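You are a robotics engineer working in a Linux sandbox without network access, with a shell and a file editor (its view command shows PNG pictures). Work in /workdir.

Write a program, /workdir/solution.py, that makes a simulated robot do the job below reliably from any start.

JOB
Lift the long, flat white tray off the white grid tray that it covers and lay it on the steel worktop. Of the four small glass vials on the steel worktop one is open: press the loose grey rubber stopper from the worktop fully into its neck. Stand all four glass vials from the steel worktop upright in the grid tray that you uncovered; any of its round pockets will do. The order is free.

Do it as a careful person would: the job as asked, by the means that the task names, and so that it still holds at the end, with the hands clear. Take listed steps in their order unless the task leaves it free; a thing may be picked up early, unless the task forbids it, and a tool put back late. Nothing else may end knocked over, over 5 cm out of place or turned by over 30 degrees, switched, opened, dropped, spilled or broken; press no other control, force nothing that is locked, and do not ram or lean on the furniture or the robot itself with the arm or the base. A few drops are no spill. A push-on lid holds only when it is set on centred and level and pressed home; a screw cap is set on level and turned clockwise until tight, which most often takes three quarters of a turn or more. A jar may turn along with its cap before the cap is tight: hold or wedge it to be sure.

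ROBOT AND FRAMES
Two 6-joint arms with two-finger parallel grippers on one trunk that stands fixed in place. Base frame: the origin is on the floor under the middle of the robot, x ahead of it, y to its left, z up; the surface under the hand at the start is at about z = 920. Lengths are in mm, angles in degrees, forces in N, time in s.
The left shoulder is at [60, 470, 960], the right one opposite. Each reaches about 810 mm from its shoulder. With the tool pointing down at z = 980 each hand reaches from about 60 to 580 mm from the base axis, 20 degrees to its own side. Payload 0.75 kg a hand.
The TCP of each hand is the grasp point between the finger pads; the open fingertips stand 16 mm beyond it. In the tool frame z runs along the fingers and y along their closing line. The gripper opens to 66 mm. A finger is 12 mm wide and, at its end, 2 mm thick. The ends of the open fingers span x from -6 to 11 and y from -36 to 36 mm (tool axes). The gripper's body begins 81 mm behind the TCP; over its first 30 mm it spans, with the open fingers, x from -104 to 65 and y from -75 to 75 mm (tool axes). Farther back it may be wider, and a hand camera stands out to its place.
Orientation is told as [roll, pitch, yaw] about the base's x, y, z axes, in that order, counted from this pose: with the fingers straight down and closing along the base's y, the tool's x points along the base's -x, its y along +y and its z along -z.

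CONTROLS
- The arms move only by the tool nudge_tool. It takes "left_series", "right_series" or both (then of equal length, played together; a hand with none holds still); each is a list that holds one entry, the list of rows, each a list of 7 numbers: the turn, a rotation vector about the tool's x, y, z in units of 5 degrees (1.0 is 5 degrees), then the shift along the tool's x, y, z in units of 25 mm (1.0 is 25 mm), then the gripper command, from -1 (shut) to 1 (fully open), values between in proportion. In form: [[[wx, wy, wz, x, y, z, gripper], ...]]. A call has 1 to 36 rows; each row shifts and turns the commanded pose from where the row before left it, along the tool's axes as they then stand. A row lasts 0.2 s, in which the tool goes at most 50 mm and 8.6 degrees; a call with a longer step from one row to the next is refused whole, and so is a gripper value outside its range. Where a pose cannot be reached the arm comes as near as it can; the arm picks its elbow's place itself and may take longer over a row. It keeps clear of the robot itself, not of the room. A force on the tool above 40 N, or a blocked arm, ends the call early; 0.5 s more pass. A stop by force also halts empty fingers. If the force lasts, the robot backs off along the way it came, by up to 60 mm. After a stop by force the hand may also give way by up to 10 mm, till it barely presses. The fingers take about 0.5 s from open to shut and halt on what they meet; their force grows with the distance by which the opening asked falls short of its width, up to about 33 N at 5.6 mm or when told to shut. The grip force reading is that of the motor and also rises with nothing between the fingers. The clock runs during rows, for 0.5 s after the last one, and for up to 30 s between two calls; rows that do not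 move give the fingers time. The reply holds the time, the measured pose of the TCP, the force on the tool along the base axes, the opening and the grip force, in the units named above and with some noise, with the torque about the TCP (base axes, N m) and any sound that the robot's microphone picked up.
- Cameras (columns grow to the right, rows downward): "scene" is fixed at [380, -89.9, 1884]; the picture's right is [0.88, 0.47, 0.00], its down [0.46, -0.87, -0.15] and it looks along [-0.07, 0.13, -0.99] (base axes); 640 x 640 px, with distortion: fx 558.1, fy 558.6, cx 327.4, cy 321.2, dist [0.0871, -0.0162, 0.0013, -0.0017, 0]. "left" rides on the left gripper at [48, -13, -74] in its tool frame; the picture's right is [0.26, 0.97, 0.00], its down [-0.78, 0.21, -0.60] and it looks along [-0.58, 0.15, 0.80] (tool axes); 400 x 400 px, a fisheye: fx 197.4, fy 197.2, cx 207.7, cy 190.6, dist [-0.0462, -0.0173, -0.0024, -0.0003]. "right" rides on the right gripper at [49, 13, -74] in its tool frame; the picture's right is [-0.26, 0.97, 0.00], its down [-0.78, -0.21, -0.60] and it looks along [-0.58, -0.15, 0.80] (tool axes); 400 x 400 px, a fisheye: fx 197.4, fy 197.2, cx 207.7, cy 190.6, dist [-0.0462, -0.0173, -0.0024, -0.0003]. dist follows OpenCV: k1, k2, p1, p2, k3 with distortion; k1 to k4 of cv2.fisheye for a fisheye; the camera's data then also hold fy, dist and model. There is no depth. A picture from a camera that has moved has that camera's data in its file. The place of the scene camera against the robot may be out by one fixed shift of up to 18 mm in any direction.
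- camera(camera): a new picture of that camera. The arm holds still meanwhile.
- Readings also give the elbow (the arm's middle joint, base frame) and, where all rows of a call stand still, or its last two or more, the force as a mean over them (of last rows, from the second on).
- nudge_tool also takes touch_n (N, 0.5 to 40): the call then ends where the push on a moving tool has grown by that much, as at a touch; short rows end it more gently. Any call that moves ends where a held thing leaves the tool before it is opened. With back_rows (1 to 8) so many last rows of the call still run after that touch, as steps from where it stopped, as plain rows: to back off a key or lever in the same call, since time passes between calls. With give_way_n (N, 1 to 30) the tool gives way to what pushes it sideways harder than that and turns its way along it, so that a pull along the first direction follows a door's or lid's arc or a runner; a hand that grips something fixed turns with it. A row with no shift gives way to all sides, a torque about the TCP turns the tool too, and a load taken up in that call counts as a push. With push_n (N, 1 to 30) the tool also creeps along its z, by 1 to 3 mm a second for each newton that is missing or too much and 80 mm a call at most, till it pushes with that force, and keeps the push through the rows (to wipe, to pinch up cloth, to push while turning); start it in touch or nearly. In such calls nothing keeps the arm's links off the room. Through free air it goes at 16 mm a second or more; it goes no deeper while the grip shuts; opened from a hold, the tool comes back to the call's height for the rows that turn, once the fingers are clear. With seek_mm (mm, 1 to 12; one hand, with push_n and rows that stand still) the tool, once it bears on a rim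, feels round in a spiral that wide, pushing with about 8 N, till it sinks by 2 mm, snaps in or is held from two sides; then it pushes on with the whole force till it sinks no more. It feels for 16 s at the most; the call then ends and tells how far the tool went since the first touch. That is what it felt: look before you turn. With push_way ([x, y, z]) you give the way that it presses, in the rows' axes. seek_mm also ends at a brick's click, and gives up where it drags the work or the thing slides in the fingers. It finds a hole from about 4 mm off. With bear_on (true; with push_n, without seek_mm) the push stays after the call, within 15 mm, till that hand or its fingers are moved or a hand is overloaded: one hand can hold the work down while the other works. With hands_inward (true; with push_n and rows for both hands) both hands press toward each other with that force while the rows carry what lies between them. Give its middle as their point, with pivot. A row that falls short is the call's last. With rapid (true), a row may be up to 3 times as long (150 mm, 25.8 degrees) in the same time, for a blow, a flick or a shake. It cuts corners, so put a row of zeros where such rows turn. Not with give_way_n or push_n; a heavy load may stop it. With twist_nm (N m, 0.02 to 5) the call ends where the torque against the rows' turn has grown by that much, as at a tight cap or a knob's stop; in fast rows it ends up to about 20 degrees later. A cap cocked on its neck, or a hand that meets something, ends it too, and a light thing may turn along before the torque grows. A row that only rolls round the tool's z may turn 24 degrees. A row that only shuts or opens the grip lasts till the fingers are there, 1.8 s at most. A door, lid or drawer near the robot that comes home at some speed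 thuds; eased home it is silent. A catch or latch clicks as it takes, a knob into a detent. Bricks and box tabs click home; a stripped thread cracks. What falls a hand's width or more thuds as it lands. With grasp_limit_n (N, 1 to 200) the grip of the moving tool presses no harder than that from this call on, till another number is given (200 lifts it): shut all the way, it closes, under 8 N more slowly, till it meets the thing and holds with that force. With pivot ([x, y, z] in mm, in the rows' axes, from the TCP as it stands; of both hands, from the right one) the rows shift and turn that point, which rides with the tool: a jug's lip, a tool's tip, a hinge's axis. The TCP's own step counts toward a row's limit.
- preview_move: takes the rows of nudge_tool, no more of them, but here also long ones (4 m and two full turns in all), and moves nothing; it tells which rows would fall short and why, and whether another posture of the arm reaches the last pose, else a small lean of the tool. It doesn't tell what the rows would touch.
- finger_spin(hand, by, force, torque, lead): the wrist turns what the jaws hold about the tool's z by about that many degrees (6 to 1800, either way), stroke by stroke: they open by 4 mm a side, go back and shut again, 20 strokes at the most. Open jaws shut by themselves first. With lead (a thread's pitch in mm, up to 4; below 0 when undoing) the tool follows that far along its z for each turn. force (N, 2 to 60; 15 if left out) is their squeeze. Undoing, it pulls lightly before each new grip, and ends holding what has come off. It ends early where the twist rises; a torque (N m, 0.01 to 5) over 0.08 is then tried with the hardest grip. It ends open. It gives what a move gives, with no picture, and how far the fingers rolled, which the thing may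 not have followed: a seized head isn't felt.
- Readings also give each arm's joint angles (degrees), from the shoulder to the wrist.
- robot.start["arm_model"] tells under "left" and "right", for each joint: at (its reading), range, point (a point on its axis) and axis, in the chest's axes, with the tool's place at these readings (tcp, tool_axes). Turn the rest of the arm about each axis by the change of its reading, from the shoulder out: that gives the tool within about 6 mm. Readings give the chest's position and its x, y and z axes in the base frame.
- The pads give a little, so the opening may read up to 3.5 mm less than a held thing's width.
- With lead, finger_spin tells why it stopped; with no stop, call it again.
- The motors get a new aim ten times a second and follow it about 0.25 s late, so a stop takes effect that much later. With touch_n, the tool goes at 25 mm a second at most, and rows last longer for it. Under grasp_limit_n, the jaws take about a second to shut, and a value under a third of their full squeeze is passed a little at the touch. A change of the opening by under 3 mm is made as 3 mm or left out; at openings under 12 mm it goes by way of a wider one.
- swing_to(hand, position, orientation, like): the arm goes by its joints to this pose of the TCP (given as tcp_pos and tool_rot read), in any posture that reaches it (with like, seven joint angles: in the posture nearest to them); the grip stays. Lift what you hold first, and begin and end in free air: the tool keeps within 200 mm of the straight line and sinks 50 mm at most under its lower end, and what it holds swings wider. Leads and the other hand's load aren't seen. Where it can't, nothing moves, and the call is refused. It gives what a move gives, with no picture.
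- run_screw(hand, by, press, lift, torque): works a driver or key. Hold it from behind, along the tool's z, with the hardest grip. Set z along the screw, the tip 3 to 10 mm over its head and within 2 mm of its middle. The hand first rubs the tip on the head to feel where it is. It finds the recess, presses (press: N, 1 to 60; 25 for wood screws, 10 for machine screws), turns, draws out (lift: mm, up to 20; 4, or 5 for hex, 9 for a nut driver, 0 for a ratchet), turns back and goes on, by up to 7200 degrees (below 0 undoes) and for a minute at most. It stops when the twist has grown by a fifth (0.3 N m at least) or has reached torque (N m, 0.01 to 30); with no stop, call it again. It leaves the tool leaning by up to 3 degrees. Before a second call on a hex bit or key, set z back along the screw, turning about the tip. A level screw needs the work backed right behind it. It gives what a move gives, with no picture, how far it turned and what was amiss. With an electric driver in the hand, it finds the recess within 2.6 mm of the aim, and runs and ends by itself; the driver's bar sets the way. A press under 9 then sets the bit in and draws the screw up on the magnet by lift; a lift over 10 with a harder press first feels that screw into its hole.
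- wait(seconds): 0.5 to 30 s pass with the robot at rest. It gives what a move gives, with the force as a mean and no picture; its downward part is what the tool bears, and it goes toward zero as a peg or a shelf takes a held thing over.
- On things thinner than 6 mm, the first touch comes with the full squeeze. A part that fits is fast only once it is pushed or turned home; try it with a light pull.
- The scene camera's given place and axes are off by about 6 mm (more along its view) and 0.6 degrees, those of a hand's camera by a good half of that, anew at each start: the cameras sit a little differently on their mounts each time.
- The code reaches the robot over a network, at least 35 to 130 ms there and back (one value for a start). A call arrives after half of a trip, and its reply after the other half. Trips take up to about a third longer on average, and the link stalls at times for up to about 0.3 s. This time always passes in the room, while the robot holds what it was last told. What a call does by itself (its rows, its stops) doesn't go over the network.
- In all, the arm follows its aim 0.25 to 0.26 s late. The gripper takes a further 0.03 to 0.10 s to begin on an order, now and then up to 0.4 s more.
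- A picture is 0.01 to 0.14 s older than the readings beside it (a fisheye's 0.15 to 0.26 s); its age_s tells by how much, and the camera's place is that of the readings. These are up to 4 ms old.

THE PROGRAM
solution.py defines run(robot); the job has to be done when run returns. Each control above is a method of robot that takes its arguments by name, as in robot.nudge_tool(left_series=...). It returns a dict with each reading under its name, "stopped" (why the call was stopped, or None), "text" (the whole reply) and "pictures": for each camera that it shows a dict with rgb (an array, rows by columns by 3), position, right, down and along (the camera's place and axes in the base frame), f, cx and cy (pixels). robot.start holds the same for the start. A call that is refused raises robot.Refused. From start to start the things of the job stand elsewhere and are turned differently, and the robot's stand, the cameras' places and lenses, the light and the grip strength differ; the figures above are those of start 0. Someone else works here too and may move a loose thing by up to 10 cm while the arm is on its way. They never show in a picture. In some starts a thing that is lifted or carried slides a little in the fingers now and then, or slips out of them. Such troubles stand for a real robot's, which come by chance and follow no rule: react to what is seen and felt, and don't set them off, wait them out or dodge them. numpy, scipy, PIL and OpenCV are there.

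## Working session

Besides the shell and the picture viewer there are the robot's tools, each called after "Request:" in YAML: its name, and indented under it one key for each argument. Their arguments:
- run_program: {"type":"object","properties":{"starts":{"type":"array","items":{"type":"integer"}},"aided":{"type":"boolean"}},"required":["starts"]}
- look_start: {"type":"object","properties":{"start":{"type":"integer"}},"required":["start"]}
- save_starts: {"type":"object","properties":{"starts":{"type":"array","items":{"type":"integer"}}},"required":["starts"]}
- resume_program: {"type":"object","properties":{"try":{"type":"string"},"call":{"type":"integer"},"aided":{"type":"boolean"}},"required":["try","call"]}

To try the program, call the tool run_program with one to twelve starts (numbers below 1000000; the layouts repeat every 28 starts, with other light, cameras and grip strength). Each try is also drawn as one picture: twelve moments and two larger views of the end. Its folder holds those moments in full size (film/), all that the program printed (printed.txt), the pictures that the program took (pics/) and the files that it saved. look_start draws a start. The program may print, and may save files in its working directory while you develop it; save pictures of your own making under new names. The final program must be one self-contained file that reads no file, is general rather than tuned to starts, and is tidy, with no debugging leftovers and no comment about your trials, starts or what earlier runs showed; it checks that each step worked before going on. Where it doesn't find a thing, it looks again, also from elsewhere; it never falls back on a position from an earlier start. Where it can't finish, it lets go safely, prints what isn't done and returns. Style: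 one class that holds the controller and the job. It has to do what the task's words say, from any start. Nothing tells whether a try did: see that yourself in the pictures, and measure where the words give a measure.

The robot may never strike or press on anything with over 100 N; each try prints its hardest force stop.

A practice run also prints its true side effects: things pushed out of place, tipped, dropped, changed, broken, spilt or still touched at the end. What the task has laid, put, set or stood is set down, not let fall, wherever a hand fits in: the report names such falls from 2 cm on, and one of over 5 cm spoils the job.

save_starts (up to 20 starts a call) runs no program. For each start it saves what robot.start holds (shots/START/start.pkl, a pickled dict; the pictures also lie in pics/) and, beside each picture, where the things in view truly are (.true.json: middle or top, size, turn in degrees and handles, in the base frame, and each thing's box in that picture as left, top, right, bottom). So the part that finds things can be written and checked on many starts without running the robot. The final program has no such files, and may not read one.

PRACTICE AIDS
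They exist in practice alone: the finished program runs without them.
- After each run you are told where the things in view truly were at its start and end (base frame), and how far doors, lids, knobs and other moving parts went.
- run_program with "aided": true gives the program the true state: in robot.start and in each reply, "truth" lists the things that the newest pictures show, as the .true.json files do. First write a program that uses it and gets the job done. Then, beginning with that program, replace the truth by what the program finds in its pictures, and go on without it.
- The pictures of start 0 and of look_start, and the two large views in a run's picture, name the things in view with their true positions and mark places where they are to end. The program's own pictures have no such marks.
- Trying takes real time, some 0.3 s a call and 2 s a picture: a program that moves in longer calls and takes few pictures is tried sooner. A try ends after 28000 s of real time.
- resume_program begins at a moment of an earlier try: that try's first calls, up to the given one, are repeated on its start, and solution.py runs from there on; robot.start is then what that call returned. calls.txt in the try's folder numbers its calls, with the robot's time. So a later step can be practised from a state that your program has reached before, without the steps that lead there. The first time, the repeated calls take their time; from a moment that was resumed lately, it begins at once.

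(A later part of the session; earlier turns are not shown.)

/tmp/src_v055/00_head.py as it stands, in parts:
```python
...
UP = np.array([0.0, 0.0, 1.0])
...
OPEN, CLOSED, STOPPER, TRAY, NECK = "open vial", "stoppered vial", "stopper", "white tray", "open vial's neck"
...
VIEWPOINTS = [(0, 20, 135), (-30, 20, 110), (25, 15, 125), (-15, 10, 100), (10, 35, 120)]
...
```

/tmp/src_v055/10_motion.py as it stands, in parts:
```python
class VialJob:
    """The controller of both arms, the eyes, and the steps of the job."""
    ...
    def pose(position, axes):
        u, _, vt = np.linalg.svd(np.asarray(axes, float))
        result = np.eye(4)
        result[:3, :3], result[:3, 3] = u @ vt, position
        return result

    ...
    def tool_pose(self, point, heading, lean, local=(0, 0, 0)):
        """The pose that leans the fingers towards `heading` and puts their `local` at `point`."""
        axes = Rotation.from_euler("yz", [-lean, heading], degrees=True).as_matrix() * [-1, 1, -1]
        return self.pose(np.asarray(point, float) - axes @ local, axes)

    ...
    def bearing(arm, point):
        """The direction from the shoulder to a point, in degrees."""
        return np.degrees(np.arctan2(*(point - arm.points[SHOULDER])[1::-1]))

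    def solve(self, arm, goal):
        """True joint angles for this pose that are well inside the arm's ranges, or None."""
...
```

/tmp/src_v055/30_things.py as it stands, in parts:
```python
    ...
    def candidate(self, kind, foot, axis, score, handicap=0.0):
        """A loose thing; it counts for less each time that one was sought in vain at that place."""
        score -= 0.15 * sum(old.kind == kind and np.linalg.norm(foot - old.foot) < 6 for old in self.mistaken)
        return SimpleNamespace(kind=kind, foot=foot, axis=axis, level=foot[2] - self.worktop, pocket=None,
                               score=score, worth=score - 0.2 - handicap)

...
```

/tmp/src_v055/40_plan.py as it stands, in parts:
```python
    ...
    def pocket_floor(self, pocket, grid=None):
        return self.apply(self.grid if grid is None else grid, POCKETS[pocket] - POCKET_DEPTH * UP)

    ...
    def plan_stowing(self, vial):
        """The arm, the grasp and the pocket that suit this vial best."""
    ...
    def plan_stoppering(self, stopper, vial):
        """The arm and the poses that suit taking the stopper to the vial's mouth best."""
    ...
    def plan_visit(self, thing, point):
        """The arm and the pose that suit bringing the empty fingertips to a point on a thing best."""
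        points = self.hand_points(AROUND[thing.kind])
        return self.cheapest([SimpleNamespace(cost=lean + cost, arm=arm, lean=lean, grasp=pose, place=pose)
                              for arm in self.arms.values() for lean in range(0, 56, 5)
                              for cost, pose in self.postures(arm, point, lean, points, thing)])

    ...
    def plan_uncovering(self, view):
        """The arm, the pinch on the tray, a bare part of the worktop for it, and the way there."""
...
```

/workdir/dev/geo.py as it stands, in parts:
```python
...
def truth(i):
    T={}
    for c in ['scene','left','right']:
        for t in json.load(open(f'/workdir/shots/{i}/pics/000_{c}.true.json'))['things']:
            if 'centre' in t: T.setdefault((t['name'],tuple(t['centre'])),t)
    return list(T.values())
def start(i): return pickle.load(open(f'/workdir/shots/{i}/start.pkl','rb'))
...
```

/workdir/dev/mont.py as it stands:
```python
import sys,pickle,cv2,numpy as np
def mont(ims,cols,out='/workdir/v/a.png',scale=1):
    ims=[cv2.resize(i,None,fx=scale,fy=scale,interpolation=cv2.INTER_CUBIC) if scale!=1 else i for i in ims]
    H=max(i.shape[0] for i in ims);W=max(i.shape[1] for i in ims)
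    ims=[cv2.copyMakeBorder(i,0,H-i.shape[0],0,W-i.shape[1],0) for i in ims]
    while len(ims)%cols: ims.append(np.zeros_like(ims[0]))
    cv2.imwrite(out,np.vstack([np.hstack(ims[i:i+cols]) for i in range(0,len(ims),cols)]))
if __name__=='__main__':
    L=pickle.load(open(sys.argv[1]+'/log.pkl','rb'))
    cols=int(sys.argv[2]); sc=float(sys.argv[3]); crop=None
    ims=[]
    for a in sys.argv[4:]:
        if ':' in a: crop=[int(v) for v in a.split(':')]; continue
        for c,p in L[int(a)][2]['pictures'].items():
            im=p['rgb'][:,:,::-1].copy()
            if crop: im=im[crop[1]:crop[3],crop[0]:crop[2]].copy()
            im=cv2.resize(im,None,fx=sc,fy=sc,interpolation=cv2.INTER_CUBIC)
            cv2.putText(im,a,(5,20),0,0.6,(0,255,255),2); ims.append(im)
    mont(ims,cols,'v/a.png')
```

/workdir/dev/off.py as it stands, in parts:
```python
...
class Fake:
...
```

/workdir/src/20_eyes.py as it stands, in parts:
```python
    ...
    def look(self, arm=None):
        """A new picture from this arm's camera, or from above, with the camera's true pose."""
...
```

View /workdir/runs/055_start1010/film.png

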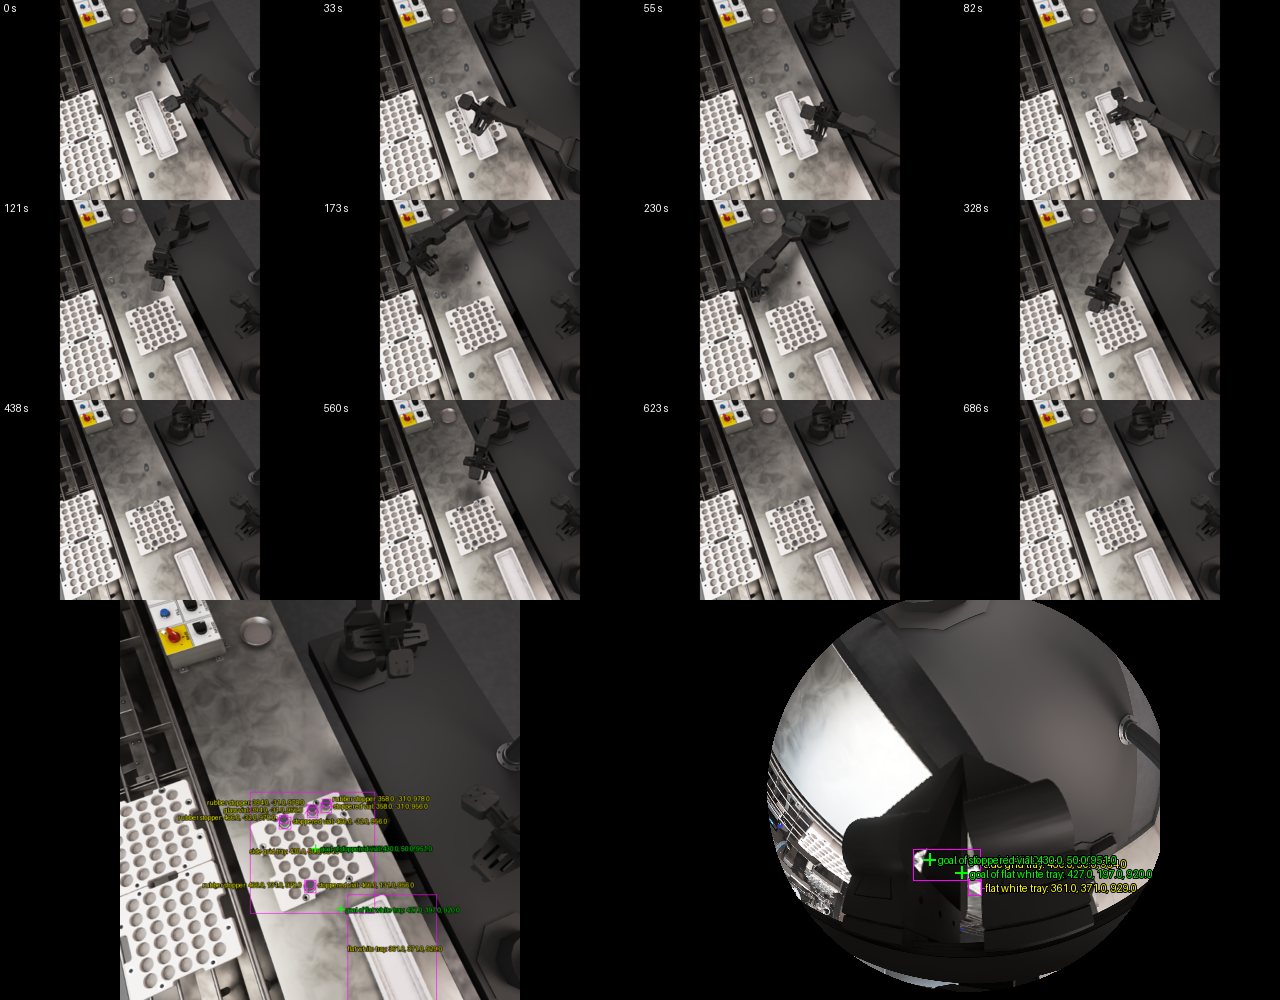

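Request:
run_program:
  starts: [1020,1021,1022,1023,1024,1025,1026,1027,1028,1029,1030,1031]

```text
start 1020: the program ran to its end; ended at 512 s after 293 calls; force stops 0; side effects: none; picture: runs/056_start1020/film.png
truly, at the start (base frame, mm): flat white tray middle [430.0, 50.0, 957.0], turned -90.0 degrees; steel worktop top [426.0, 197.0, 920.0], turned -90.0 degrees; glass vial middle [444.0, -212.0, 944.0], turned 69.0 degrees; side grid tray middle [430.0, 50.0, 934.0], turned -90.0 degrees; stoppered vial middle [530.0, 250.0, 944.0], turned -90.0 degrees; stoppered vial middle [520.0, -150.0, 944.0], turned -90.0 degrees; stoppered vial middle [360.0, -250.0, 944.0], turned -90.0 degrees; rubber stopper middle [330.0, -150.0, 925.0], turned -90.0 degrees; rubber stopper middle [360.0, -250.0, 966.0], turned -90.0 degrees; rubber stopper middle [520.0, -150.0, 966.0], turned -90.0 degrees; rubber stopper middle [530.0, 250.0, 966.0], turned -90.0 degrees
truly, at the end (base frame, mm): flat white tray middle [362.0, 371.0, 929.0], turned -90.0 degrees; steel worktop top [426.0, 197.0, 920.0], turned -90.0 degrees; glass vial middle [357.0, -32.0, 956.0], turned 90.0 degrees; side grid tray middle [430.0, 50.0, 934.0], turned -90.0 degrees; stoppered vial middle [429.0, 132.0, 956.0], turned -108.0 degrees; stoppered vial middle [430.0, -32.0, 956.0], turned -75.0 degrees; stoppered vial middle [503.0, -32.0, 956.0], turned -81.0 degrees; rubber stopper middle [357.0, -32.0, 978.0], turned -81.0 degrees; rubber stopper middle [429.0, 132.0, 978.0], turned -108.0 degrees; rubber stopper middle [430.0, -32.0, 978.0], turned -75.0 degrees
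truly, parts that move: lane stop peg slides from 0 (shut) to 25 (open) mm: 0 at the start, 0 to 0 on the way, 0 at the end; infeed switch turns from 0 (shut) to 60 (open) degrees: 0 at the start, 0 to 0 on the way, 0 at the end

start 1021: the program ran to its end; ended at 529 s after 300 calls; force stops 0; side effects: none; picture: runs/056_start1021/film.png
truly, at the start (base frame, mm): flat white tray middle [430.0, 100.0, 957.0], turned -90.0 degrees; steel worktop top [427.0, 247.0, 920.0], turned -90.0 degrees; glass vial middle [548.0, -206.0, 944.0], turned -99.0 degrees; side grid tray middle [430.0, 100.0, 934.0], turned -90.0 degrees; stoppered vial middle [530.0, 300.0, 944.0], turned -90.0 degrees; stoppered vial middle [520.0, -100.0, 944.0], turned -90.0 degrees; stoppered vial middle [360.0, -200.0, 944.0], turned -90.0 degrees; rubber stopper middle [360.0, -200.0, 966.0], turned -90.0 degrees; rubber stopper middle [330.0, -100.0, 925.0], turned -90.0 degrees; rubber stopper middle [520.0, -100.0, 966.0], turned -90.0 degrees; rubber stopper middle [530.0, 300.0, 966.0], turned -90.0 degrees; steel dish middle [330.0, -560.0, 929.0], turned -90.0 degrees
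truly, at the end (base frame, mm): flat white tray middle [365.0, 420.0, 929.0], turned -90.0 degrees; steel worktop top [427.0, 247.0, 920.0], turned -90.0 degrees; glass vial middle [358.0, 18.0, 956.0], turned -68.0 degrees; side grid tray middle [430.0, 100.0, 934.0], turned -90.0 degrees; stoppered vial middle [466.0, 181.0, 956.0], turned -101.0 degrees; stoppered vial middle [430.0, 18.0, 956.0], turned -75.0 degrees; stoppered vial middle [503.0, 18.0, 956.0], turned -93.0 degrees; rubber stopper middle [358.0, 18.0, 978.0], turned -84.0 degrees; rubber stopper middle [466.0, 181.0, 978.0], turned -101.0 degrees; rubber stopper middle [430.0, 18.0, 978.0], turned -75.0 degrees; steel dish middle [330.0, -560.0, 929.0], turned -90.0 degrees
truly, parts that move: lane stop peg slides from 0 (shut) to 25 (open) mm: 0 at the start, 0 to 0 on the way, 0 at the end; main switch turns from 0 (shut) to 60 (open) degrees: 60 at the start, 60 to 60 on the way, 60 at the end

start 1022: the program ran to its end; ended at 552 s after 310 calls; force stops 0; side effects: none; picture: runs/056_start1022/film.png
truly, at the start (base frame, mm): flat white tray middle [530.0, 50.0, 957.0], turned -90.0 degrees; steel worktop top [526.0, 197.0, 920.0], turned -90.0 degrees; glass vial middle [567.0, -298.0, 944.0], turned 68.0 degrees; side grid tray middle [530.0, 50.0, 934.0], turned -90.0 degrees; stoppered vial middle [630.0, 250.0, 944.0], turned -90.0 degrees; stoppered vial middle [620.0, -150.0, 944.0], turned -90.0 degrees; stoppered vial middle [460.0, -250.0, 944.0], turned -90.0 degrees; rubber stopper middle [460.0, -250.0, 966.0], turned -90.0 degrees; rubber stopper middle [430.0, -150.0, 925.0], turned -90.0 degrees; rubber stopper middle [620.0,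 -150.0, 966.0], turned -90.0 degrees; doser plunger middle [625.0, 750.0, 1138.0], slid to -0.0 (shut 0.0, open 20.0); digital scale middle [480.0, 970.0, 929.0], turned -90.0 degrees
truly, at the end (base frame, mm): flat white tray middle [458.0, 390.0, 929.0], turned -91.0 degrees; steel worktop top [526.0, 197.0, 920.0], turned -90.0 degrees; glass vial middle [458.0, -30.0, 956.0], turned 98.0 degrees; side grid tray middle [530.0, 50.0, 934.0], turned -90.0 degrees; stoppered vial middle [529.0, 131.0, 956.0], turned -105.0 degrees; stoppered vial middle [530.0, -31.0, 956.0], turned -73.0 degrees; stoppered vial middle [458.0, 34.0, 956.0], turned -53.0 degrees; rubber stopper middle [458.0, 34.0, 978.0], turned -53.0 degrees; rubber stopper middle [458.0, -30.0, 978.0], turned -85.0 degrees; rubber stopper middle [529.0, 131.0, 978.0], turned -105.0 degrees
truly, parts that move: doser plunger slides from 0 (shut) to 20 (open) mm: -0 at the start, -0 to -0 on the way, -0 at the end; lane stop peg slides from 0 (shut) to 25 (open) mm: 0 at the start, 0 to 0 on the way, 0 at the end; infeed switch turns from 0 (shut) to 60 (open) degrees: 0 at the start, 0 to 0 on the way, 0 at the end; main switch turns from 0 (shut) to 60 (open) degrees: 60 at the start, 60 to 60 on the way, 60 at the end; outfeed switch turns from 0 (shut) to 60 (open) degrees: 0 at the start, 0 to 0 on the way, 0 at the end

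start 1023: the program ran to its end; ended at 551 s after 327 calls; force stops 1, the hardest at 40 N; side effects: none; picture: runs/056_start1023/film.png
truly, at the start (base frame, mm): flat white tray middle [430.0, 50.0, 957.0], turned -90.0 degrees; steel worktop top [427.0, 197.0, 920.0], turned -90.0 degrees; glass vial middle [353.0, -194.0, 944.0], turned 101.0 degrees; side grid tray middle [430.0, 50.0, 934.0], turned -90.0 degrees; stoppered vial middle [530.0, 250.0, 944.0], turned -90.0 degrees; stoppered vial middle [520.0, -150.0, 944.0], turned -90.0 degrees; stoppered vial middle [360.0, -250.0, 944.0], turned -90.0 degrees; rubber stopper middle [360.0, -250.0, 966.0], turned -90.0 degrees; rubber stopper middle [330.0, -150.0, 925.0], turned -90.0 degrees; rubber stopper middle [520.0, -150.0, 966.0], turned -90.0 degrees; rubber stopper middle [530.0, 250.0, 966.0], turned -90.0 degrees
truly, at the end (base frame, mm): flat white tray middle [369.0, 371.0, 929.0], turned -90.0 degrees; steel worktop top [427.0, 197.0, 920.0], turned -90.0 degrees; glass vial middle [358.0, -31.0, 956.0], turned 99.0 degrees; side grid tray middle [430.0, 50.0, 934.0], turned -90.0 degrees; stoppered vial middle [429.0, 131.0, 956.0], turned -108.0 degrees; stoppered vial middle [430.0, -30.0, 956.0], turned -73.0 degrees; stoppered vial middle [504.0, -30.0, 956.0], turned -81.0 degrees; rubber stopper middle [358.0, -31.0, 978.0], turned -83.0 degrees; rubber stopper middle [429.0, 131.0, 978.0], turned -108.0 degrees; rubber stopper middle [430.0, -30.0, 978.0], turned -73.0 degrees; rubber stopper middle [504.0, -30.0, 978.0], turned -81.0 degrees
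truly, parts that move: lane stop peg slides from 0 (shut) to 25 (open) mm: 0 at the start, 0 to 0 on the way, 0 at the end; infeed switch turns from 0 (shut) to 60 (open) degrees: 0 at the start, 0 to 0 on the way, 0 at the end; main switch turns from 0 (shut) to 60 (open) degrees: 60 at the start, 60 to 60 on the way, 60 at the end

start 1024: the program ran to its end; ended at 593 s after 306 calls; force stops 1, the hardest at 40 N; side effects: none; picture: runs/056_start1024/film.png
truly, at the start (base frame, mm): flat white tray middle [430.0, 50.0, 957.0], turned -90.0 degrees; steel worktop top [427.0, 197.0, 920.0], turned -90.0 degrees; glass vial middle [437.0, -150.0, 944.0], turned 46.0 degrees; side grid tray middle [430.0, 50.0, 934.0], turned -90.0 degrees; stoppered vial middle [530.0, 250.0, 944.0], turned -90.0 degrees; stoppered vial middle [520.0, -150.0, 944.0], turned -90.0 degrees; stoppered vial middle [360.0, -250.0, 944.0], turned -90.0 degrees; rubber stopper middle [360.0, -250.0, 966.0], turned -90.0 degrees; rubber stopper middle [330.0, -150.0, 925.0], turned -90.0 degrees; rubber stopper middle [520.0, -150.0, 966.0], turned -90.0 degrees; rubber stopper middle [530.0, 250.0, 966.0], turned -90.0 degrees
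truly, at the end (base frame, mm): flat white tray middle [360.0, 371.0, 929.0], turned -90.0 degrees; steel worktop top [427.0, 197.0, 920.0], turned -90.0 degrees; glass vial middle [358.0, -31.0, 956.0], turned 44.0 degrees; side grid tray middle [430.0, 50.0, 934.0], turned -90.0 degrees; stoppered vial middle [466.0, 131.0, 956.0], turned -106.0 degrees; stoppered vial middle [431.0, -31.0, 956.0], turned -74.0 degrees; stoppered vial middle [503.0, -31.0, 956.0], turned -81.0 degrees; rubber stopper middle [358.0, -31.0, 978.0], turned -82.0 degrees; rubber stopper middle [466.0, 131.0, 978.0], turned -106.0 degrees; rubber stopper middle [431.0, -31.0, 978.0], turned -74.0 degrees; rubber stopper middle [503.0, -31.0, 978.0], turned -81.0 degrees
truly, parts that move: lane stop peg slides from 0 (shut) to 25 (open) mm: 0 at the start, 0 to 0 on the way, 0 at the end
Setback: the open vial is not where it was

start 1025: the program ran to its end; ended at 525 s after 306 calls; force stops 1, the hardest at 40 N; side effects: none; picture: runs/056_start1025/film.png
truly, at the start (base frame, mm): flat white tray middle [430.0, 50.0, 957.0], turned -90.0 degrees; steel worktop top [427.0, 197.0, 920.0], turned -90.0 degrees; glass vial middle [412.0, -157.0, 944.0], turned 99.0 degrees; side grid tray middle [430.0, 50.0, 934.0], turned -90.0 degrees; stoppered vial middle [530.0, 250.0, 944.0], turned -90.0 degrees; stoppered vial middle [520.0, -150.0, 944.0], turned -90.0 degrees; stoppered vial middle [360.0, -250.0, 944.0], turned -90.0 degrees; rubber stopper middle [360.0, -250.0, 966.0], turned -90.0 degrees; rubber stopper middle [330.0, -150.0, 925.0], turned -90.0 degrees; rubber stopper middle [520.0, -150.0, 966.0], turned -90.0 degrees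; rubber stopper middle [530.0, 250.0, 966.0], turned -90.0 degrees
truly, at the end (base frame, mm): flat white tray middle [365.0, 370.0, 929.0], turned -90.0 degrees; steel worktop top [427.0, 197.0, 920.0], turned -90.0 degrees; glass vial middle [357.0, -31.0, 956.0], turned 113.0 degrees; side grid tray middle [430.0, 50.0, 934.0], turned -90.0 degrees; stoppered vial middle [429.0, 132.0, 956.0], turned -108.0 degrees; stoppered vial middle [429.0, -32.0, 956.0], turned -62.0 degrees; stoppered vial middle [503.0, -32.0, 956.0], turned -82.0 degrees; rubber stopper middle [357.0, -31.0, 978.0], turned -83.0 degrees; rubber stopper middle [429.0, 132.0, 978.0], turned -108.0 degrees; rubber stopper middle [429.0, -32.0, 978.0], turned -62.0 degrees; rubber stopper middle [503.0, -32.0, 978.0], turned -82.0 degrees
truly, parts that move: lane stop peg slides from 0 (shut) to 25 (open) mm: 0 at the start, 0 to 0 on the way, 0 at the end; infeed switch turns from 0 (shut) to 60 (open) degrees: 0 at the start, 0 to 0 on the way, 0 at the end; main switch turns from 0 (shut) to 60 (open) degrees: 60 at the start, 60 to 60 on the way, 60 at the end

start 1026: the program ran to its end; ended at 529 s after 306 calls; force stops 0; side effects: none; picture: runs/056_start1026/film.png
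truly, at the start (base frame, mm): flat white tray middle [430.0, 50.0, 957.0], turned -90.0 degrees; steel worktop top [427.0, 197.0, 920.0], turned -90.0 degrees; glass vial middle [394.0, -304.0, 944.0], turned 15.0 degrees; side grid tray middle [430.0, 50.0, 934.0], turned -90.0 degrees; stoppered vial middle [530.0, 250.0, 944.0], turned -90.0 degrees; stoppered vial middle [520.0, -150.0, 944.0], turned -90.0 degrees; stoppered vial middle [360.0, -250.0, 944.0], turned -90.0 degrees; rubber stopper middle [360.0, -250.0, 966.0], turned -90.0 degrees; rubber stopper middle [330.0, -150.0, 925.0], turned -90.0 degrees; rubber stopper middle [520.0, -150.0, 966.0], turned -90.0 degrees; rubber stopper middle [530.0, 250.0, 966.0], turned -90.0 degrees
truly, at the end (base frame, mm): flat white tray middle [359.0, 370.0, 929.0], turned -91.0 degrees; steel worktop top [427.0, 197.0, 920.0], turned -90.0 degrees; glass vial middle [358.0, -30.0, 956.0], turned 79.0 degrees; side grid tray middle [430.0, 50.0, 934.0], turned -90.0 degrees; stoppered vial middle [466.0, 131.0, 956.0], turned -105.0 degrees; stoppered vial middle [429.0, -31.0, 956.0], turned -74.0 degrees; stoppered vial middle [503.0, -32.0, 956.0], turned -82.0 degrees; rubber stopper middle [358.0, -30.0, 978.0], turned -82.0 degrees; rubber stopper middle [466.0, 131.0, 978.0], turned -105.0 degrees; rubber stopper middle [429.0, -31.0, 978.0], turned -74.0 degrees; rubber stopper middle [503.0, -32.0, 978.0], turned -82.0 degrees
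truly, parts that move: lane stop peg slides from 0 (shut) to 25 (open) mm: 0 at the start, 0 to 0 on the way, 0 at the end; infeed switch turns from 0 (shut) to 60 (open) degrees: 0 at the start, 0 to 0 on the way, 0 at the end; outfeed switch turns from 0 (shut) to 60 (open) degrees: 0 at the start, 0 to 0 on the way, 0 at the end; fill button slides from 0 (shut) to 4 (open) mm: -0 at the start, -0 to -0 on the way, -0 at the end

start 1027: the program ran to its end; ended at 521 s after 302 calls; force stops 1, the hardest at 40 N; side effects: none; picture: runs/056_start1027/film.png
truly, at the start (base frame, mm): flat white tray middle [480.0, 0.0, 957.0], turned -90.0 degrees; steel worktop top [477.0, 147.0, 920.0], turned -90.0 degrees; glass vial middle [426.0, -201.0, 944.0], turned 1.0 degrees; side grid tray middle [480.0, 0.0, 934.0], turned -90.0 degrees; stoppered vial middle [580.0, 200.0, 944.0], turned -90.0 degrees; stoppered vial middle [570.0, -200.0, 944.0], turned -90.0 degrees; stoppered vial middle [410.0, -300.0, 944.0], turned -90.0 degrees; rubber stopper middle [380.0, -200.0, 925.0], turned -90.0 degrees; rubber stopper middle [410.0, -300.0, 966.0], turned -90.0 degrees; rubber stopper middle [580.0, 200.0, 966.0], turned -90.0 degrees; rubber stopper middle [570.0, -200.0, 966.0], turned -90.0 degrees
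truly, at the end (base frame, mm): flat white tray middle [406.0, 381.0, 929.0], turned -91.0 degrees; steel worktop top [477.0, 147.0, 920.0], turned -90.0 degrees; glass vial middle [408.0, -81.0, 956.0], turned 14.0 degrees; side grid tray middle [480.0, 0.0, 934.0], turned -90.0 degrees; stoppered vial middle [479.0, 81.0, 956.0], turned -107.0 degrees; stoppered vial middle [479.0, -81.0, 956.0], turned -74.0 degrees; stoppered vial middle [407.0, -16.0, 956.0], turned -63.0 degrees; rubber stopper middle [408.0, -81.0, 978.0], turned -83.0 degrees; rubber stopper middle [407.0, -16.0, 978.0], turned -63.0 degrees; rubber stopper middle [479.0, 81.0, 978.0], turned -107.0 degrees; rubber stopper middle [479.0, -81.0, 978.0], turned -74.0 degrees
truly, parts that move: lane stop peg slides from 0 (shut) to 25 (open) mm: 0 at the start, 0 to 0 on the way, 0 at the end; main switch turns from 0 (shut) to 60 (open) degrees: 60 at the start, 60 to 60 on the way, 60 at the end

start 1028: the program ran to its end; ended at 536 s after 309 calls; force stops 1, the hardest at 40 N; side effects: none; picture: runs/056_start1028/film.png
truly, at the start (base frame, mm): flat white tray middle [430.0, 50.0, 957.0], turned -90.0 degrees; steel worktop top [427.0, 197.0, 920.0], turned -90.0 degrees; glass vial middle [313.0, -214.0, 944.0], turned -47.0 degrees; side grid tray middle [430.0, 50.0, 934.0], turned -90.0 degrees; stoppered vial middle [530.0, 250.0, 944.0], turned -90.0 degrees; stoppered vial middle [520.0, -150.0, 944.0], turned -90.0 degrees; stoppered vial middle [360.0, -250.0, 944.0], turned -90.0 degrees; rubber stopper middle [360.0, -250.0, 966.0], turned -90.0 degrees; rubber stopper middle [330.0, -150.0, 925.0], turned -90.0 degrees; rubber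 stopper middle [520.0, -150.0, 966.0], turned -90.0 degrees; rubber stopper middle [530.0, 250.0, 966.0], turned -90.0 degrees
truly, at the end (base frame, mm): flat white tray middle [364.0, 371.0, 929.0], turned -90.0 degrees; steel worktop top [427.0, 197.0, 920.0], turned -90.0 degrees; glass vial middle [358.0, -31.0, 956.0], turned -36.0 degrees; side grid tray middle [430.0, 50.0, 934.0], turned -90.0 degrees; stoppered vial middle [429.0, 131.0, 956.0], turned -108.0 degrees; stoppered vial middle [429.0, -32.0, 956.0], turned -75.0 degrees; stoppered vial middle [502.0, -32.0, 956.0], turned -81.0 degrees; rubber stopper middle [358.0, -31.0, 978.0], turned -81.0 degrees; rubber stopper middle [429.0, 131.0, 978.0], turned -108.0 degrees; rubber stopper middle [429.0, -32.0, 978.0], turned -75.0 degrees; rubber stopper middle [502.0, -32.0, 978.0], turned -81.0 degrees
truly, parts that move: lane stop peg slides from 0 (shut) to 25 (open) mm: 0 at the start, 0 to 0 on the way, 0 at the end

start 1029: the program ran to its end; ended at 573 s after 316 calls; force stops 0; side effects: none; picture: runs/056_start1029/film.png
truly, at the start (base frame, mm): flat white tray middle [430.0, 50.0, 957.0], turned -90.0 degrees; steel worktop top [426.0, 197.0, 920.0], turned -90.0 degrees; glass vial middle [410.0, -246.0, 944.0], turned 74.0 degrees; side grid tray middle [430.0, 50.0, 934.0], turned -90.0 degrees; stoppered vial middle [530.0, 250.0, 944.0], turned -90.0 degrees; stoppered vial middle [520.0, -150.0, 944.0], turned -90.0 degrees; stoppered vial middle [360.0, -250.0, 944.0], turned -90.0 degrees; rubber stopper middle [360.0, -250.0, 966.0], turned -90.0 degrees; rubber stopper middle [330.0, -150.0, 925.0], turned -90.0 degrees; rubber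 stopper middle [520.0, -150.0, 966.0], turned -90.0 degrees; rubber stopper middle [530.0, 250.0, 966.0], turned -90.0 degrees
truly, at the end (base frame, mm): flat white tray middle [366.0, 370.0, 929.0], turned -90.0 degrees; steel worktop top [426.0, 197.0, 920.0], turned -90.0 degrees; glass vial middle [356.0, -31.0, 956.0], turned 97.0 degrees; side grid tray middle [429.0, 49.0, 934.0], turned -90.0 degrees; stoppered vial middle [429.0, 131.0, 956.0], turned -108.0 degrees; stoppered vial middle [428.0, -33.0, 956.0], turned -75.0 degrees; stoppered vial middle [501.0, -33.0, 956.0], turned -81.0 degrees; rubber stopper middle [356.0, -31.0, 978.0], turned -83.0 degrees; rubber stopper middle [429.0, 131.0, 978.0], turned -108.0 degrees; rubber stopper middle [428.0, -33.0, 978.0], turned -75.0 degrees; rubber stopper middle [501.0, -33.0, 978.0], turned -81.0 degrees
truly, parts that move: lane stop peg slides from 0 (shut) to 25 (open) mm: 0 at the start, 0 to 0 on the way, 0 at the end; infeed switch turns from 0 (shut) to 60 (open) degrees: 0 at the start, 0 to 0 on the way, 0 at the end

start 1030: the program ran to its end; ended at 539 s after 306 calls; force stops 0; side effects: none; picture: runs/056_start1030/film.png
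truly, at the start (base frame, mm): flat white tray middle [430.0, 50.0, 957.0], turned -90.0 degrees; steel worktop top [427.0, 197.0, 920.0], turned -90.0 degrees; glass vial middle [377.0, -147.0, 944.0], turned -23.0 degrees; side grid tray middle [430.0, 50.0, 934.0], turned -90.0 degrees; stoppered vial middle [530.0, 250.0, 944.0], turned -90.0 degrees; stoppered vial middle [520.0, -150.0, 944.0], turned -90.0 degrees; stoppered vial middle [360.0, -250.0, 944.0], turned -90.0 degrees; rubber stopper middle [330.0, -150.0, 925.0], turned -90.0 degrees; rubber stopper middle [360.0, -250.0, 966.0], turned -90.0 degrees; rubber stopper middle [520.0, -150.0, 966.0], turned -90.0 degrees; rubber stopper middle [530.0, 250.0, 966.0], turned -90.0 degrees
truly, at the end (base frame, mm): flat white tray middle [364.0, 431.0, 929.0], turned -90.0 degrees; steel worktop top [427.0, 197.0, 920.0], turned -90.0 degrees; glass vial middle [358.0, -31.0, 956.0], turned -12.0 degrees; side grid tray middle [430.0, 50.0, 934.0], turned -90.0 degrees; stoppered vial middle [429.0, 132.0, 956.0], turned -108.0 degrees; stoppered vial middle [429.0, -32.0, 956.0], turned -74.0 degrees; stoppered vial middle [502.0, -31.0, 956.0], turned -81.0 degrees; rubber stopper middle [358.0, -31.0, 978.0], turned -82.0 degrees; rubber stopper middle [429.0, 132.0, 978.0], turned -108.0 degrees; rubber stopper middle [429.0, -32.0, 978.0], turned -74.0 degrees; rubber stopper middle [502.0, -31.0, 978.0], turned -81.0 degrees
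truly, parts that move: lane stop peg slides from 0 (shut) to 25 (open) mm: 0 at the start, 0 to 0 on the way, 0 at the end; infeed switch turns from 0 (shut) to 60 (open) degrees: 0 at the start, 0 to 0 on the way, 0 at the end

start 1031: the program ran to its end; ended at 605 s after 315 calls; force stops 0; side effects: none; picture: runs/056_start1031/film.png
truly, at the start (base frame, mm): flat white tray middle [430.0, 100.0, 957.0], turned -90.0 degrees; steel worktop top [426.0, 247.0, 920.0], turned -90.0 degrees; glass vial middle [381.0, -109.0, 944.0], turned -166.0 degrees; side grid tray middle [430.0, 100.0, 934.0], turned -90.0 degrees; stoppered vial middle [530.0, 300.0, 944.0], turned -90.0 degrees; stoppered vial middle [520.0, -100.0, 944.0], turned -90.0 degrees; stoppered vial middle [360.0, -200.0, 944.0], turned -90.0 degrees; rubber stopper middle [360.0, -200.0, 966.0], turned -90.0 degrees; rubber stopper middle [330.0, -100.0, 925.0], turned -90.0 degrees; rubber stopper middle [520.0, -100.0, 966.0], turned -90.0 degrees; rubber stopper middle [530.0, 300.0, 966.0], turned -90.0 degrees
truly, at the end (base frame, mm): flat white tray middle [364.0, 422.0, 929.0], turned -90.0 degrees; steel worktop top [426.0, 247.0, 920.0], turned -90.0 degrees; glass vial middle [357.0, 18.0, 956.0], turned -144.0 degrees; side grid tray middle [430.0, 100.0, 934.0], turned -90.0 degrees; stoppered vial middle [503.0, 182.0, 956.0], turned -103.0 degrees; stoppered vial middle [430.0, 19.0, 956.0], turned -75.0 degrees; stoppered vial middle [503.0, 18.0, 956.0], turned -93.0 degrees; rubber stopper middle [357.0, 18.0, 978.0], turned -84.0 degrees; rubber stopper middle [430.0, 19.0, 978.0], turned -75.0 degrees; rubber stopper middle [503.0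, 182.0, 978.0], turned -103.0 degrees; steel dish middle [330.0, -560.0, 929.0], turned -90.0 degrees
truly, parts that move: lane stop peg slides from 0 (shut) to 25 (open) mm: 0 at the start, 0 to 0 on the way, 0 at the end; infeed switch turns from 0 (shut) to 60 (open) degrees: 0 at the start, 0 to 0 on the way, 0 at the end; main switch turns from 0 (shut) to 60 (open) degrees: 60 at the start, 60 to 60 on the way, 60 at the end
Setback: the open vial is not where it was
```

```bash
cd /workdir; python3 - <<'EOF'
exec(open('/workdir/dev/off.py').read())
for i in (0,8,10,14,19): print([t for t in truth(i) if 'worktop' in t['name']])
EOF
grep -c . runs/056_start1031/calls.txt; ls runs/056_start1031 | head; grep -n -i -e 'stop' runs/056_start1023/calls.txt | head -5; du -sh runs; df -h /workdir | tail -1
```

```text
[]
[]
[]
[]
[]
315
calls.txt
film
film.png
pics
printed.txt
solution.py
8.4G	runs
/dev/vda        252G   13G   69G  15% /
```

```bash
cd /workdir; sed -n '1035,1300p' solution.py
```

```text
                          self.turn(self.turn_vector(seen[:3, :3])[2] * UP))
        if self.grid is None:
            self.grid = level
        elif (np.array(self.gap(self.grid, level)) > (3, 1)).any():
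            self.move_grid(level)
        correction = self.grid @ np.linalg.inv(seen)
        self.scene_correction, view.pose = correction @ self.scene_correction, correction @ view.pose
        return view

    def grid_guesses(self, above):
        """Where the grid may be: where it stood, where it shows from above, or where a hand's camera sees pockets."""
        def flat(point):
            return self.pose([*point[:2], GRID_TOP], np.eye(3))

        yield self.grid
        yield self.spot_grid(above, flat(WORK_CENTRE), WORK_HALF, [0], GRID_YAWS)
        for view, spot in self.overviews():
            seen = self.fit_grid(view, self.spot_grid(view, flat(spot), (130, 130), (-3, 0, 3), GRID_YAWS), least=4)
            if seen is not None:
                yield self.spot_grid(above, flat(seen[:3, 3]), (130, 130), [0], GRID_YAWS)

    def move_grid(self, pose):
        """Take note that the grid has been shifted, with the vials in it."""
        for arm in self.arms.values():
            arm.sightings = [(angles, np.linalg.inv(pose) @ self.grid @ camera) for angles, camera in arm.sightings]
        self.grid = pose
        for vial in self.stowed():
            vial.foot = self.pocket_floor(vial.pocket)

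    def calibrate_camera(self, arm):
        """Look at the fingers against the bright worktop, at a few openings."""
        towards = self.grid[:3, 3] - arm.points[SHOULDER]
        spot = arm.points[SHOULDER] + towards * min(0.7, 460 / np.linalg.norm(towards))
        spot[2] = TRAVEL_HEIGHT + 30
        self.travel(arm, self.reach(arm, self.tool_pose(spot, self.bearing(arm, spot), 0, FINGERTIPS)))
        views = []
        for opening in (66, 50, 36):
            self.grip(arm, opening)
            views.append(self.look(arm))
        if not self.calibrate_mount(arm, views):
            raise Setback(f"the {arm.hand} camera did not find its fingers")

    def calibrate_arm(self, arm):
        """Look at the grid from several sides, and fit the arm and its camera to what is seen."""
        if arm.mount_by_fingers is arm.camera:
            self.calibrate_camera(arm)
        for swing, lean, distance in VIEWPOINTS:
            if self.peer(arm, self.grid[:3, 3], swing, lean, (15, 0, distance)):
                self.sight_grid(self.look(arm))
        if not self.calibrated(arm):
            raise Setback(f"the {arm.hand} camera did not find the grid tray")

    @staticmethod
    def calibrated(arm):
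        return len(arm.sightings) >= 3

    def peer(self, arm, point, swing, lean, local):
        """Bring the open hand to where this point lies at its `local`; False if it can't reach."""
        for more in range(lean, 56, 5):
            angles = self.solve(arm, self.tool_pose(point, self.bearing(arm, point) + swing, more, local))
            if angles is not None:
                arm.opening = FULL_OPENING
                self.travel(arm, angles)
                return True
        return False

    def sight_grid(self, view):
        """Fit the grid in a hand's picture and add that to the calibration."""
        arm = view.arm
        span = 15 if self.calibrated(arm) else 30 if arm.sightings else 70
        seen = self.fit_grid(view, self.spot_grid(view, self.grid, (span, span), range(-6, 7, 3), range(-8, 9, 2)))
        if seen is not None:
            arm.sightings.append((view.angles, np.linalg.inv(seen) @ view.pose))
            before = self.grid
            self.calibrate()
            self.follow_grid(self.grid @ np.linalg.inv(before))

    def follow_grid(self, change):
        """Move what was measured against the grid along with a better estimate of its pose."""
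        self.scene_correction = change @ self.scene_correction
        self.tray = None if self.tray is None else change @ self.tray
        for thing in self.things:
            thing.foot = self.apply(change, thing.foot)

    def survey(self):
        """With the hands drawn back, see from above how the job stands and where everything is."""
        self.park()
        view = self.locate_grid()
        self.locate_tray(view)
        view.pose = self.scene_correction @ self.camera_pose(view.picture)
        if not self.covered():
            self.check_pockets(view)
        self.things = self.stowed()
        self.find_things(view, WORK_CENTRE, WORK_HALF)
        return view

    def locate_tray(self, view):
        """Find the tray from above, or else with the hands' cameras, unless it lies beyond the picture's edge."""
        if self.tray is not None:
            outline = self.project(view, self.apply(self.tray, self.tray_outline()))
            if self.sample(view.clear, outline).mean() < 0.25:
                return
        for picture, _ in chain([(view, None)], self.overviews()):
            tray = self.spot_tray(picture, 0.45)
            if tray is not None:
                self.tray = tray
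                return
        raise Setback("the white tray was not found")

    def spot_tray(self, view, least):
        """The tray's pose in this picture, sought ever farther from where it was, or None."""
        near, fits = self.grid if self.tray is None else self.tray, []
        for span, turns, enough in ((20, 3, 0.6), (120, 15, least), (200, 45, least)):
            fits.append(self.find_tray(view, near, span, turns))
            tray, score = max(fits, key=lambda fit: fit[1])
            if score > enough:
                return tray
        return None

    def covered(self):
        return self.tray is None or self.tray[2, 3] > self.worktop + 5

    def check_pockets(self, view):
        """Forget the vials that don't show in their pockets, and a stopper that doesn't show on its vial."""
        disc = np.vstack([self.arc(radius, 40, 2 * radius) for radius in (3, 6, 8, 10, 12)]).mean(axis=1)

        def shades(picture):
            points = self.pocket_floor(np.arange(len(POCKETS)), picture.grid)[:, None] + disc
            return np.log((self.sample(picture.gray, self.project(picture, points)) + 1) / picture.white)

        view.grid, self.bare_view = self.grid, self.bare_view or view
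        change = np.percentile(np.abs(shades(view) - shades(self.bare_view)), 75, axis=1)
        for vial in self.stowed():
            if change[vial.pocket] < 0.08:
                self.things = [thing for thing in self.things if thing is not vial]
        if self.stoppered:
            feet = self.lattice(self.stoppered.foot, 2, 1).reshape(-1, 3)
            top = min(np.percentile(self.shades(view, view.gray, foot, 6.5, HEIGHT[CLOSED], 16), 90) for foot in feet)
            if top > 0.5 * view.white:
                self.stoppered.kind, self.stoppered, self.snapped = OPEN, None, False

    def nearest_arm(self, point):
        """The arm nearest to this point, calibrated if the grid is known."""
        arm = min(self.arms.values(), key=lambda arm: np.linalg.norm(point - arm.points[SHOULDER]))
        if self.grid is not None and not self.calibrated(arm):
            self.calibrate_arm(arm)
        return arm

    def overviews(self):
        """Pictures from the hands' cameras high above one spot of the worktop after the other, with the spot."""
        for along in (0, -200, 200, -380, 380):
            spot = np.r_[(WORK_CENTRE if self.grid is None else self.grid[:2, 3]) + [0, along], WORKTOP]
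            arm = self.nearest_arm(spot)
            if self.peer(arm, spot, (0, 30, -30)[self.setbacks % 3], 0, self.apply(arm.mount, [0, -60, 250])):
                view = self.look(arm)
                self.park()
                yield view, spot

    def search(self, kinds):
        """Go over the worktop with the hands' cameras until a thing of these kinds is seen."""
        for view, spot in self.overviews():
            self.find_things(view, spot, (180, 130))
            if self.loose(kinds):
                return
        raise Setback(f"no loose {' or '.join(kinds)} was found")

    def loose(self, kinds):
        return [thing for thing in self.things if thing.pocket is None and thing.kind in kinds]

    def stowed(self):
        return [thing for thing in self.things if thing.pocket is not None]

    # ---------------------------------------------------------------- handling

    def hover(self, arm, pose, height):
        """Go to where lowering the fingertips by `height` gives this pose."""
        goal = self.at_height(arm, self.reach(arm, pose), FINGERTIPS, self.apply(pose, FINGERTIPS)[2] + height)
        now, then = self.where(arm), self.forward(arm, goal)[0]
        if arm.load or np.linalg.norm((now - then)[:2, 3]) < 25:
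            self.carry(arm, then, 22 if arm.load else 12)
        else:
            self.travel(arm, goal)

    def set_down(self, arm, local, target, tolerance=0.5):
        self.line_up(arm, local, target, tolerance)
        return self.go_to_height(arm, local, target[2])

    def remeasure(self, arm, thing, views, span):
        """Take a thing's place from one more close look at it. In a glare, empty glass hardly shows."""
        views.append(self.look(arm))
        expected = np.r_[thing.foot[:2], self.worktop + thing.level]
        foot, score = self.measure(views, thing.kind, expected, span, thing.axis)
        outline = self.project(views[-1], self.facing(views[-1], self.shape(thing.kind), foot, thing.axis))
        glare = (self.sample(views[-1].gray, outline) > 245).mean() * (thing.kind == OPEN)
        if score < 0.42 * (1 - glare):
            self.mistaken.append(thing)
            raise Setback(f"the {thing.kind} is not where it was")
        thing.foot = foot

    def take(self, arm, thing, grasp):
        """Grip a vial or the stopper; the fingers go by close looks at it."""
        arm.opening, planned, views = NARROW if self.toppled(thing.axis) else AROUND[thing.kind], thing.foot, []
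        for above, span in ((45, 12), (14, 4)):
            self.hover(arm, self.shifted(grasp, thing.foot - planned), HEIGHT[thing.kind] - GRIP[thing.kind] + above)
            self.remeasure(arm, thing, views, span)
        grasp = self.shifted(grasp, thing.foot - planned)
        if self.set_down(arm, FINGERTIPS, self.apply(grasp, FINGERTIPS)) > 3:
            raise Setback(f"the fingers did not get round the {thing.kind}")
        if not self.astray(thing):
            self.remeasure(arm, thing, views, 2.4)
        self.close_on(arm, thing.kind, thing.foot, grasp)
        arm.load.foot[1] = 0

    def close_on(self, arm, kind, foot, grasp):
        self.grip(arm, *np.linspace(arm.opening, SQUEEZE[kind], 6)[1:])
        into_hand = np.linalg.inv(self.where(arm))
        arm.load = SimpleNamespace(kind=kind, grasp=grasp, foot=self.apply(into_hand, foot), axis=into_hand[:3, 2],
                                   stranded=False)
        self.check_hold(arm)

    def holds(self, arm):
        return arm.load is not None and 1.8 < self.width(arm) - SQUEEZE[arm.load.kind] < 15

    def check_hold(self, arm):
        if not self.holds(arm):
            raise Setback(f"the {arm.load.kind} is not in the fingers")

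    def ferry(self, arm, place, height):
        """Carry the load, with its foot at this height, to where lowering it gives the pose `place`."""
        self.go_to_height(arm, arm.load.foot, height, 2)
        self.check_hold(arm)
        self.hover(arm, place, height - self.apply(place, arm.load.foot)[2])
        self.check_hold(arm)

    def insert(self, arm, mouth, depth):
        """Lower the load's foot into a hole. Where it lands on the rim, try nearer and farther."""
        ahead = self.where(arm)[:3, 0] * [-1, -1, 0]
        for shift in (0, -2.4, 2.4, -4.8, 4.8):
            self.go_to_height(arm, arm.load.foot, mouth[2] + 8, 2)
            self.check_hold(arm)
            self.line_up(arm, arm.load.foot, mouth + shift * ahead / np.linalg.norm(ahead))
            above = self.go_to_height(arm, arm.load.foot, mouth[2] - depth, wary=20)
            self.check_hold(arm)
            if above < depth / 2:
                return
            arm.load.foot -= max(0, above - depth) * self.where(arm)[2, :3]
        raise Setback(f"the {arm.load.kind} did not go in")

    def ease_off(self, arm):
        """Lift the fingertips off what they bear on, so that they don't drag it along as they open."""
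        self.go_to_height(arm, FINGERTIPS, self.apply(self.where(arm), FINGERTIPS)[2] + 1, 0.4)

    def release(self, arm):
        """Open the fingers, gently at first, and draw them up."""
        if arm.load:
            if arm.load.kind == TRAY:
                self.tray = self.settled(self.where(arm) @ np.linalg.inv(arm.load.grasp) @ self.tray)
            self.grip(arm, *np.linspace(self.width(arm), AROUND[arm.load.kind], 4)[1:])
            arm.load = None
        if self.apply(self.where(arm), FINGERTIPS)[2] < TRAVEL_HEIGHT - 15:
            self.go_to_height(arm, FINGERTIPS, TRAVEL_HEIGHT - 15, 5)

    def let_go(self, arm):
        """After a setback: put back what the hand still holds, or else set it down where it is, and get clear."""
        if self.holds(arm):
            self.relax(arm)
```

```bash
cd /workdir; cat > /tmp/t.py <<'EOF'
exec(open('/workdir/dev/off.py').read())
print(sorted({tuple([t for t in truth(i) if 'grid' in t['name']][0]['centre'][:2]) for i in range(300,328)}))
rng=np.random.default_rng(0)
J=VialJob(Fake(start(0))); v=J.look(); v.edges=v.edges*0
for dx in (-100,-50,0,50,100,130):
  row=[]
  for dy in (-150,-100,0,100,150):
    d=np.array([dx,dy,0.]); J.grid=J.pose(np.array([430,50,948.])+d,np.eye(3)); J.tray=J.grid.copy(); J.used_pockets=[]
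    mk=lambda k,x,y:J.candidate(k,np.array([x,y,920.])+d,UP,0.8)
    while 1:
        o=rng.uniform([310,-305],[555,-110])
        if min(np.linalg.norm(o-p) for p in ([360,-250],[520,-150],[330,-150]))>38: break
    J.things=[mk(OPEN,*o),mk(CLOSED,530,250),mk(CLOSED,520,-150),mk(CLOSED,360,-250),mk(STOPPER,330,-150)]
    p=J.plan_uncovering(v); s=''
    if not p: s+='T'
    else: J.tray=p.spot
    for t in J.things[:4]:
        p=J.plan_stowing(t)
        if not p: s+='V'; continue
        t.pocket=p.pocket; t.foot=J.pocket_floor(p.pocket); J.used_pockets.append(p.pocket)
    if not J.plan_stoppering(J.things[4],J.things[0]): s+='S'
    if not J.plan_visit(J.things[0],J.things[0].foot+53*UP): s+='P'
    for a in J.arms.values():
        n=sum(any(J.solve(a,J.tool_pose(J.grid[:3,3],J.bearing(a,J.grid[:3,3])+sw,m,(15,0,di))) is not None for m in range(le,56,5)) for sw,le,di in VIEWPOINTS)
        if n<5: s+=f'{a.hand[0]}{n}'
    row.append(s or 'ok')
  print(dx,row,flush=True)
EOF
timeout 570 python3 /tmp/t.py
```

```text
[(430.0, -50.0), (430.0, 50.0), (430.0, 100.0), (430.0, 150.0), (480.0, 0.0), (530.0, 50.0)]
-100 ['ok', 'ok', 'ok', 'ok', 'ok']
-50 ['ok', 'ok', 'ok', 'ok', 'ok']
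0 ['ok', 'ok', 'ok', 'ok', 'ok']
50 ['ok', 'ok', 'ok', 'ok', 'r3']
100 ['ok', 'ok', 'ok', 'r4', 'r1']
130 ['ok', 'T', 'ok', 'r2', 'r0']
```

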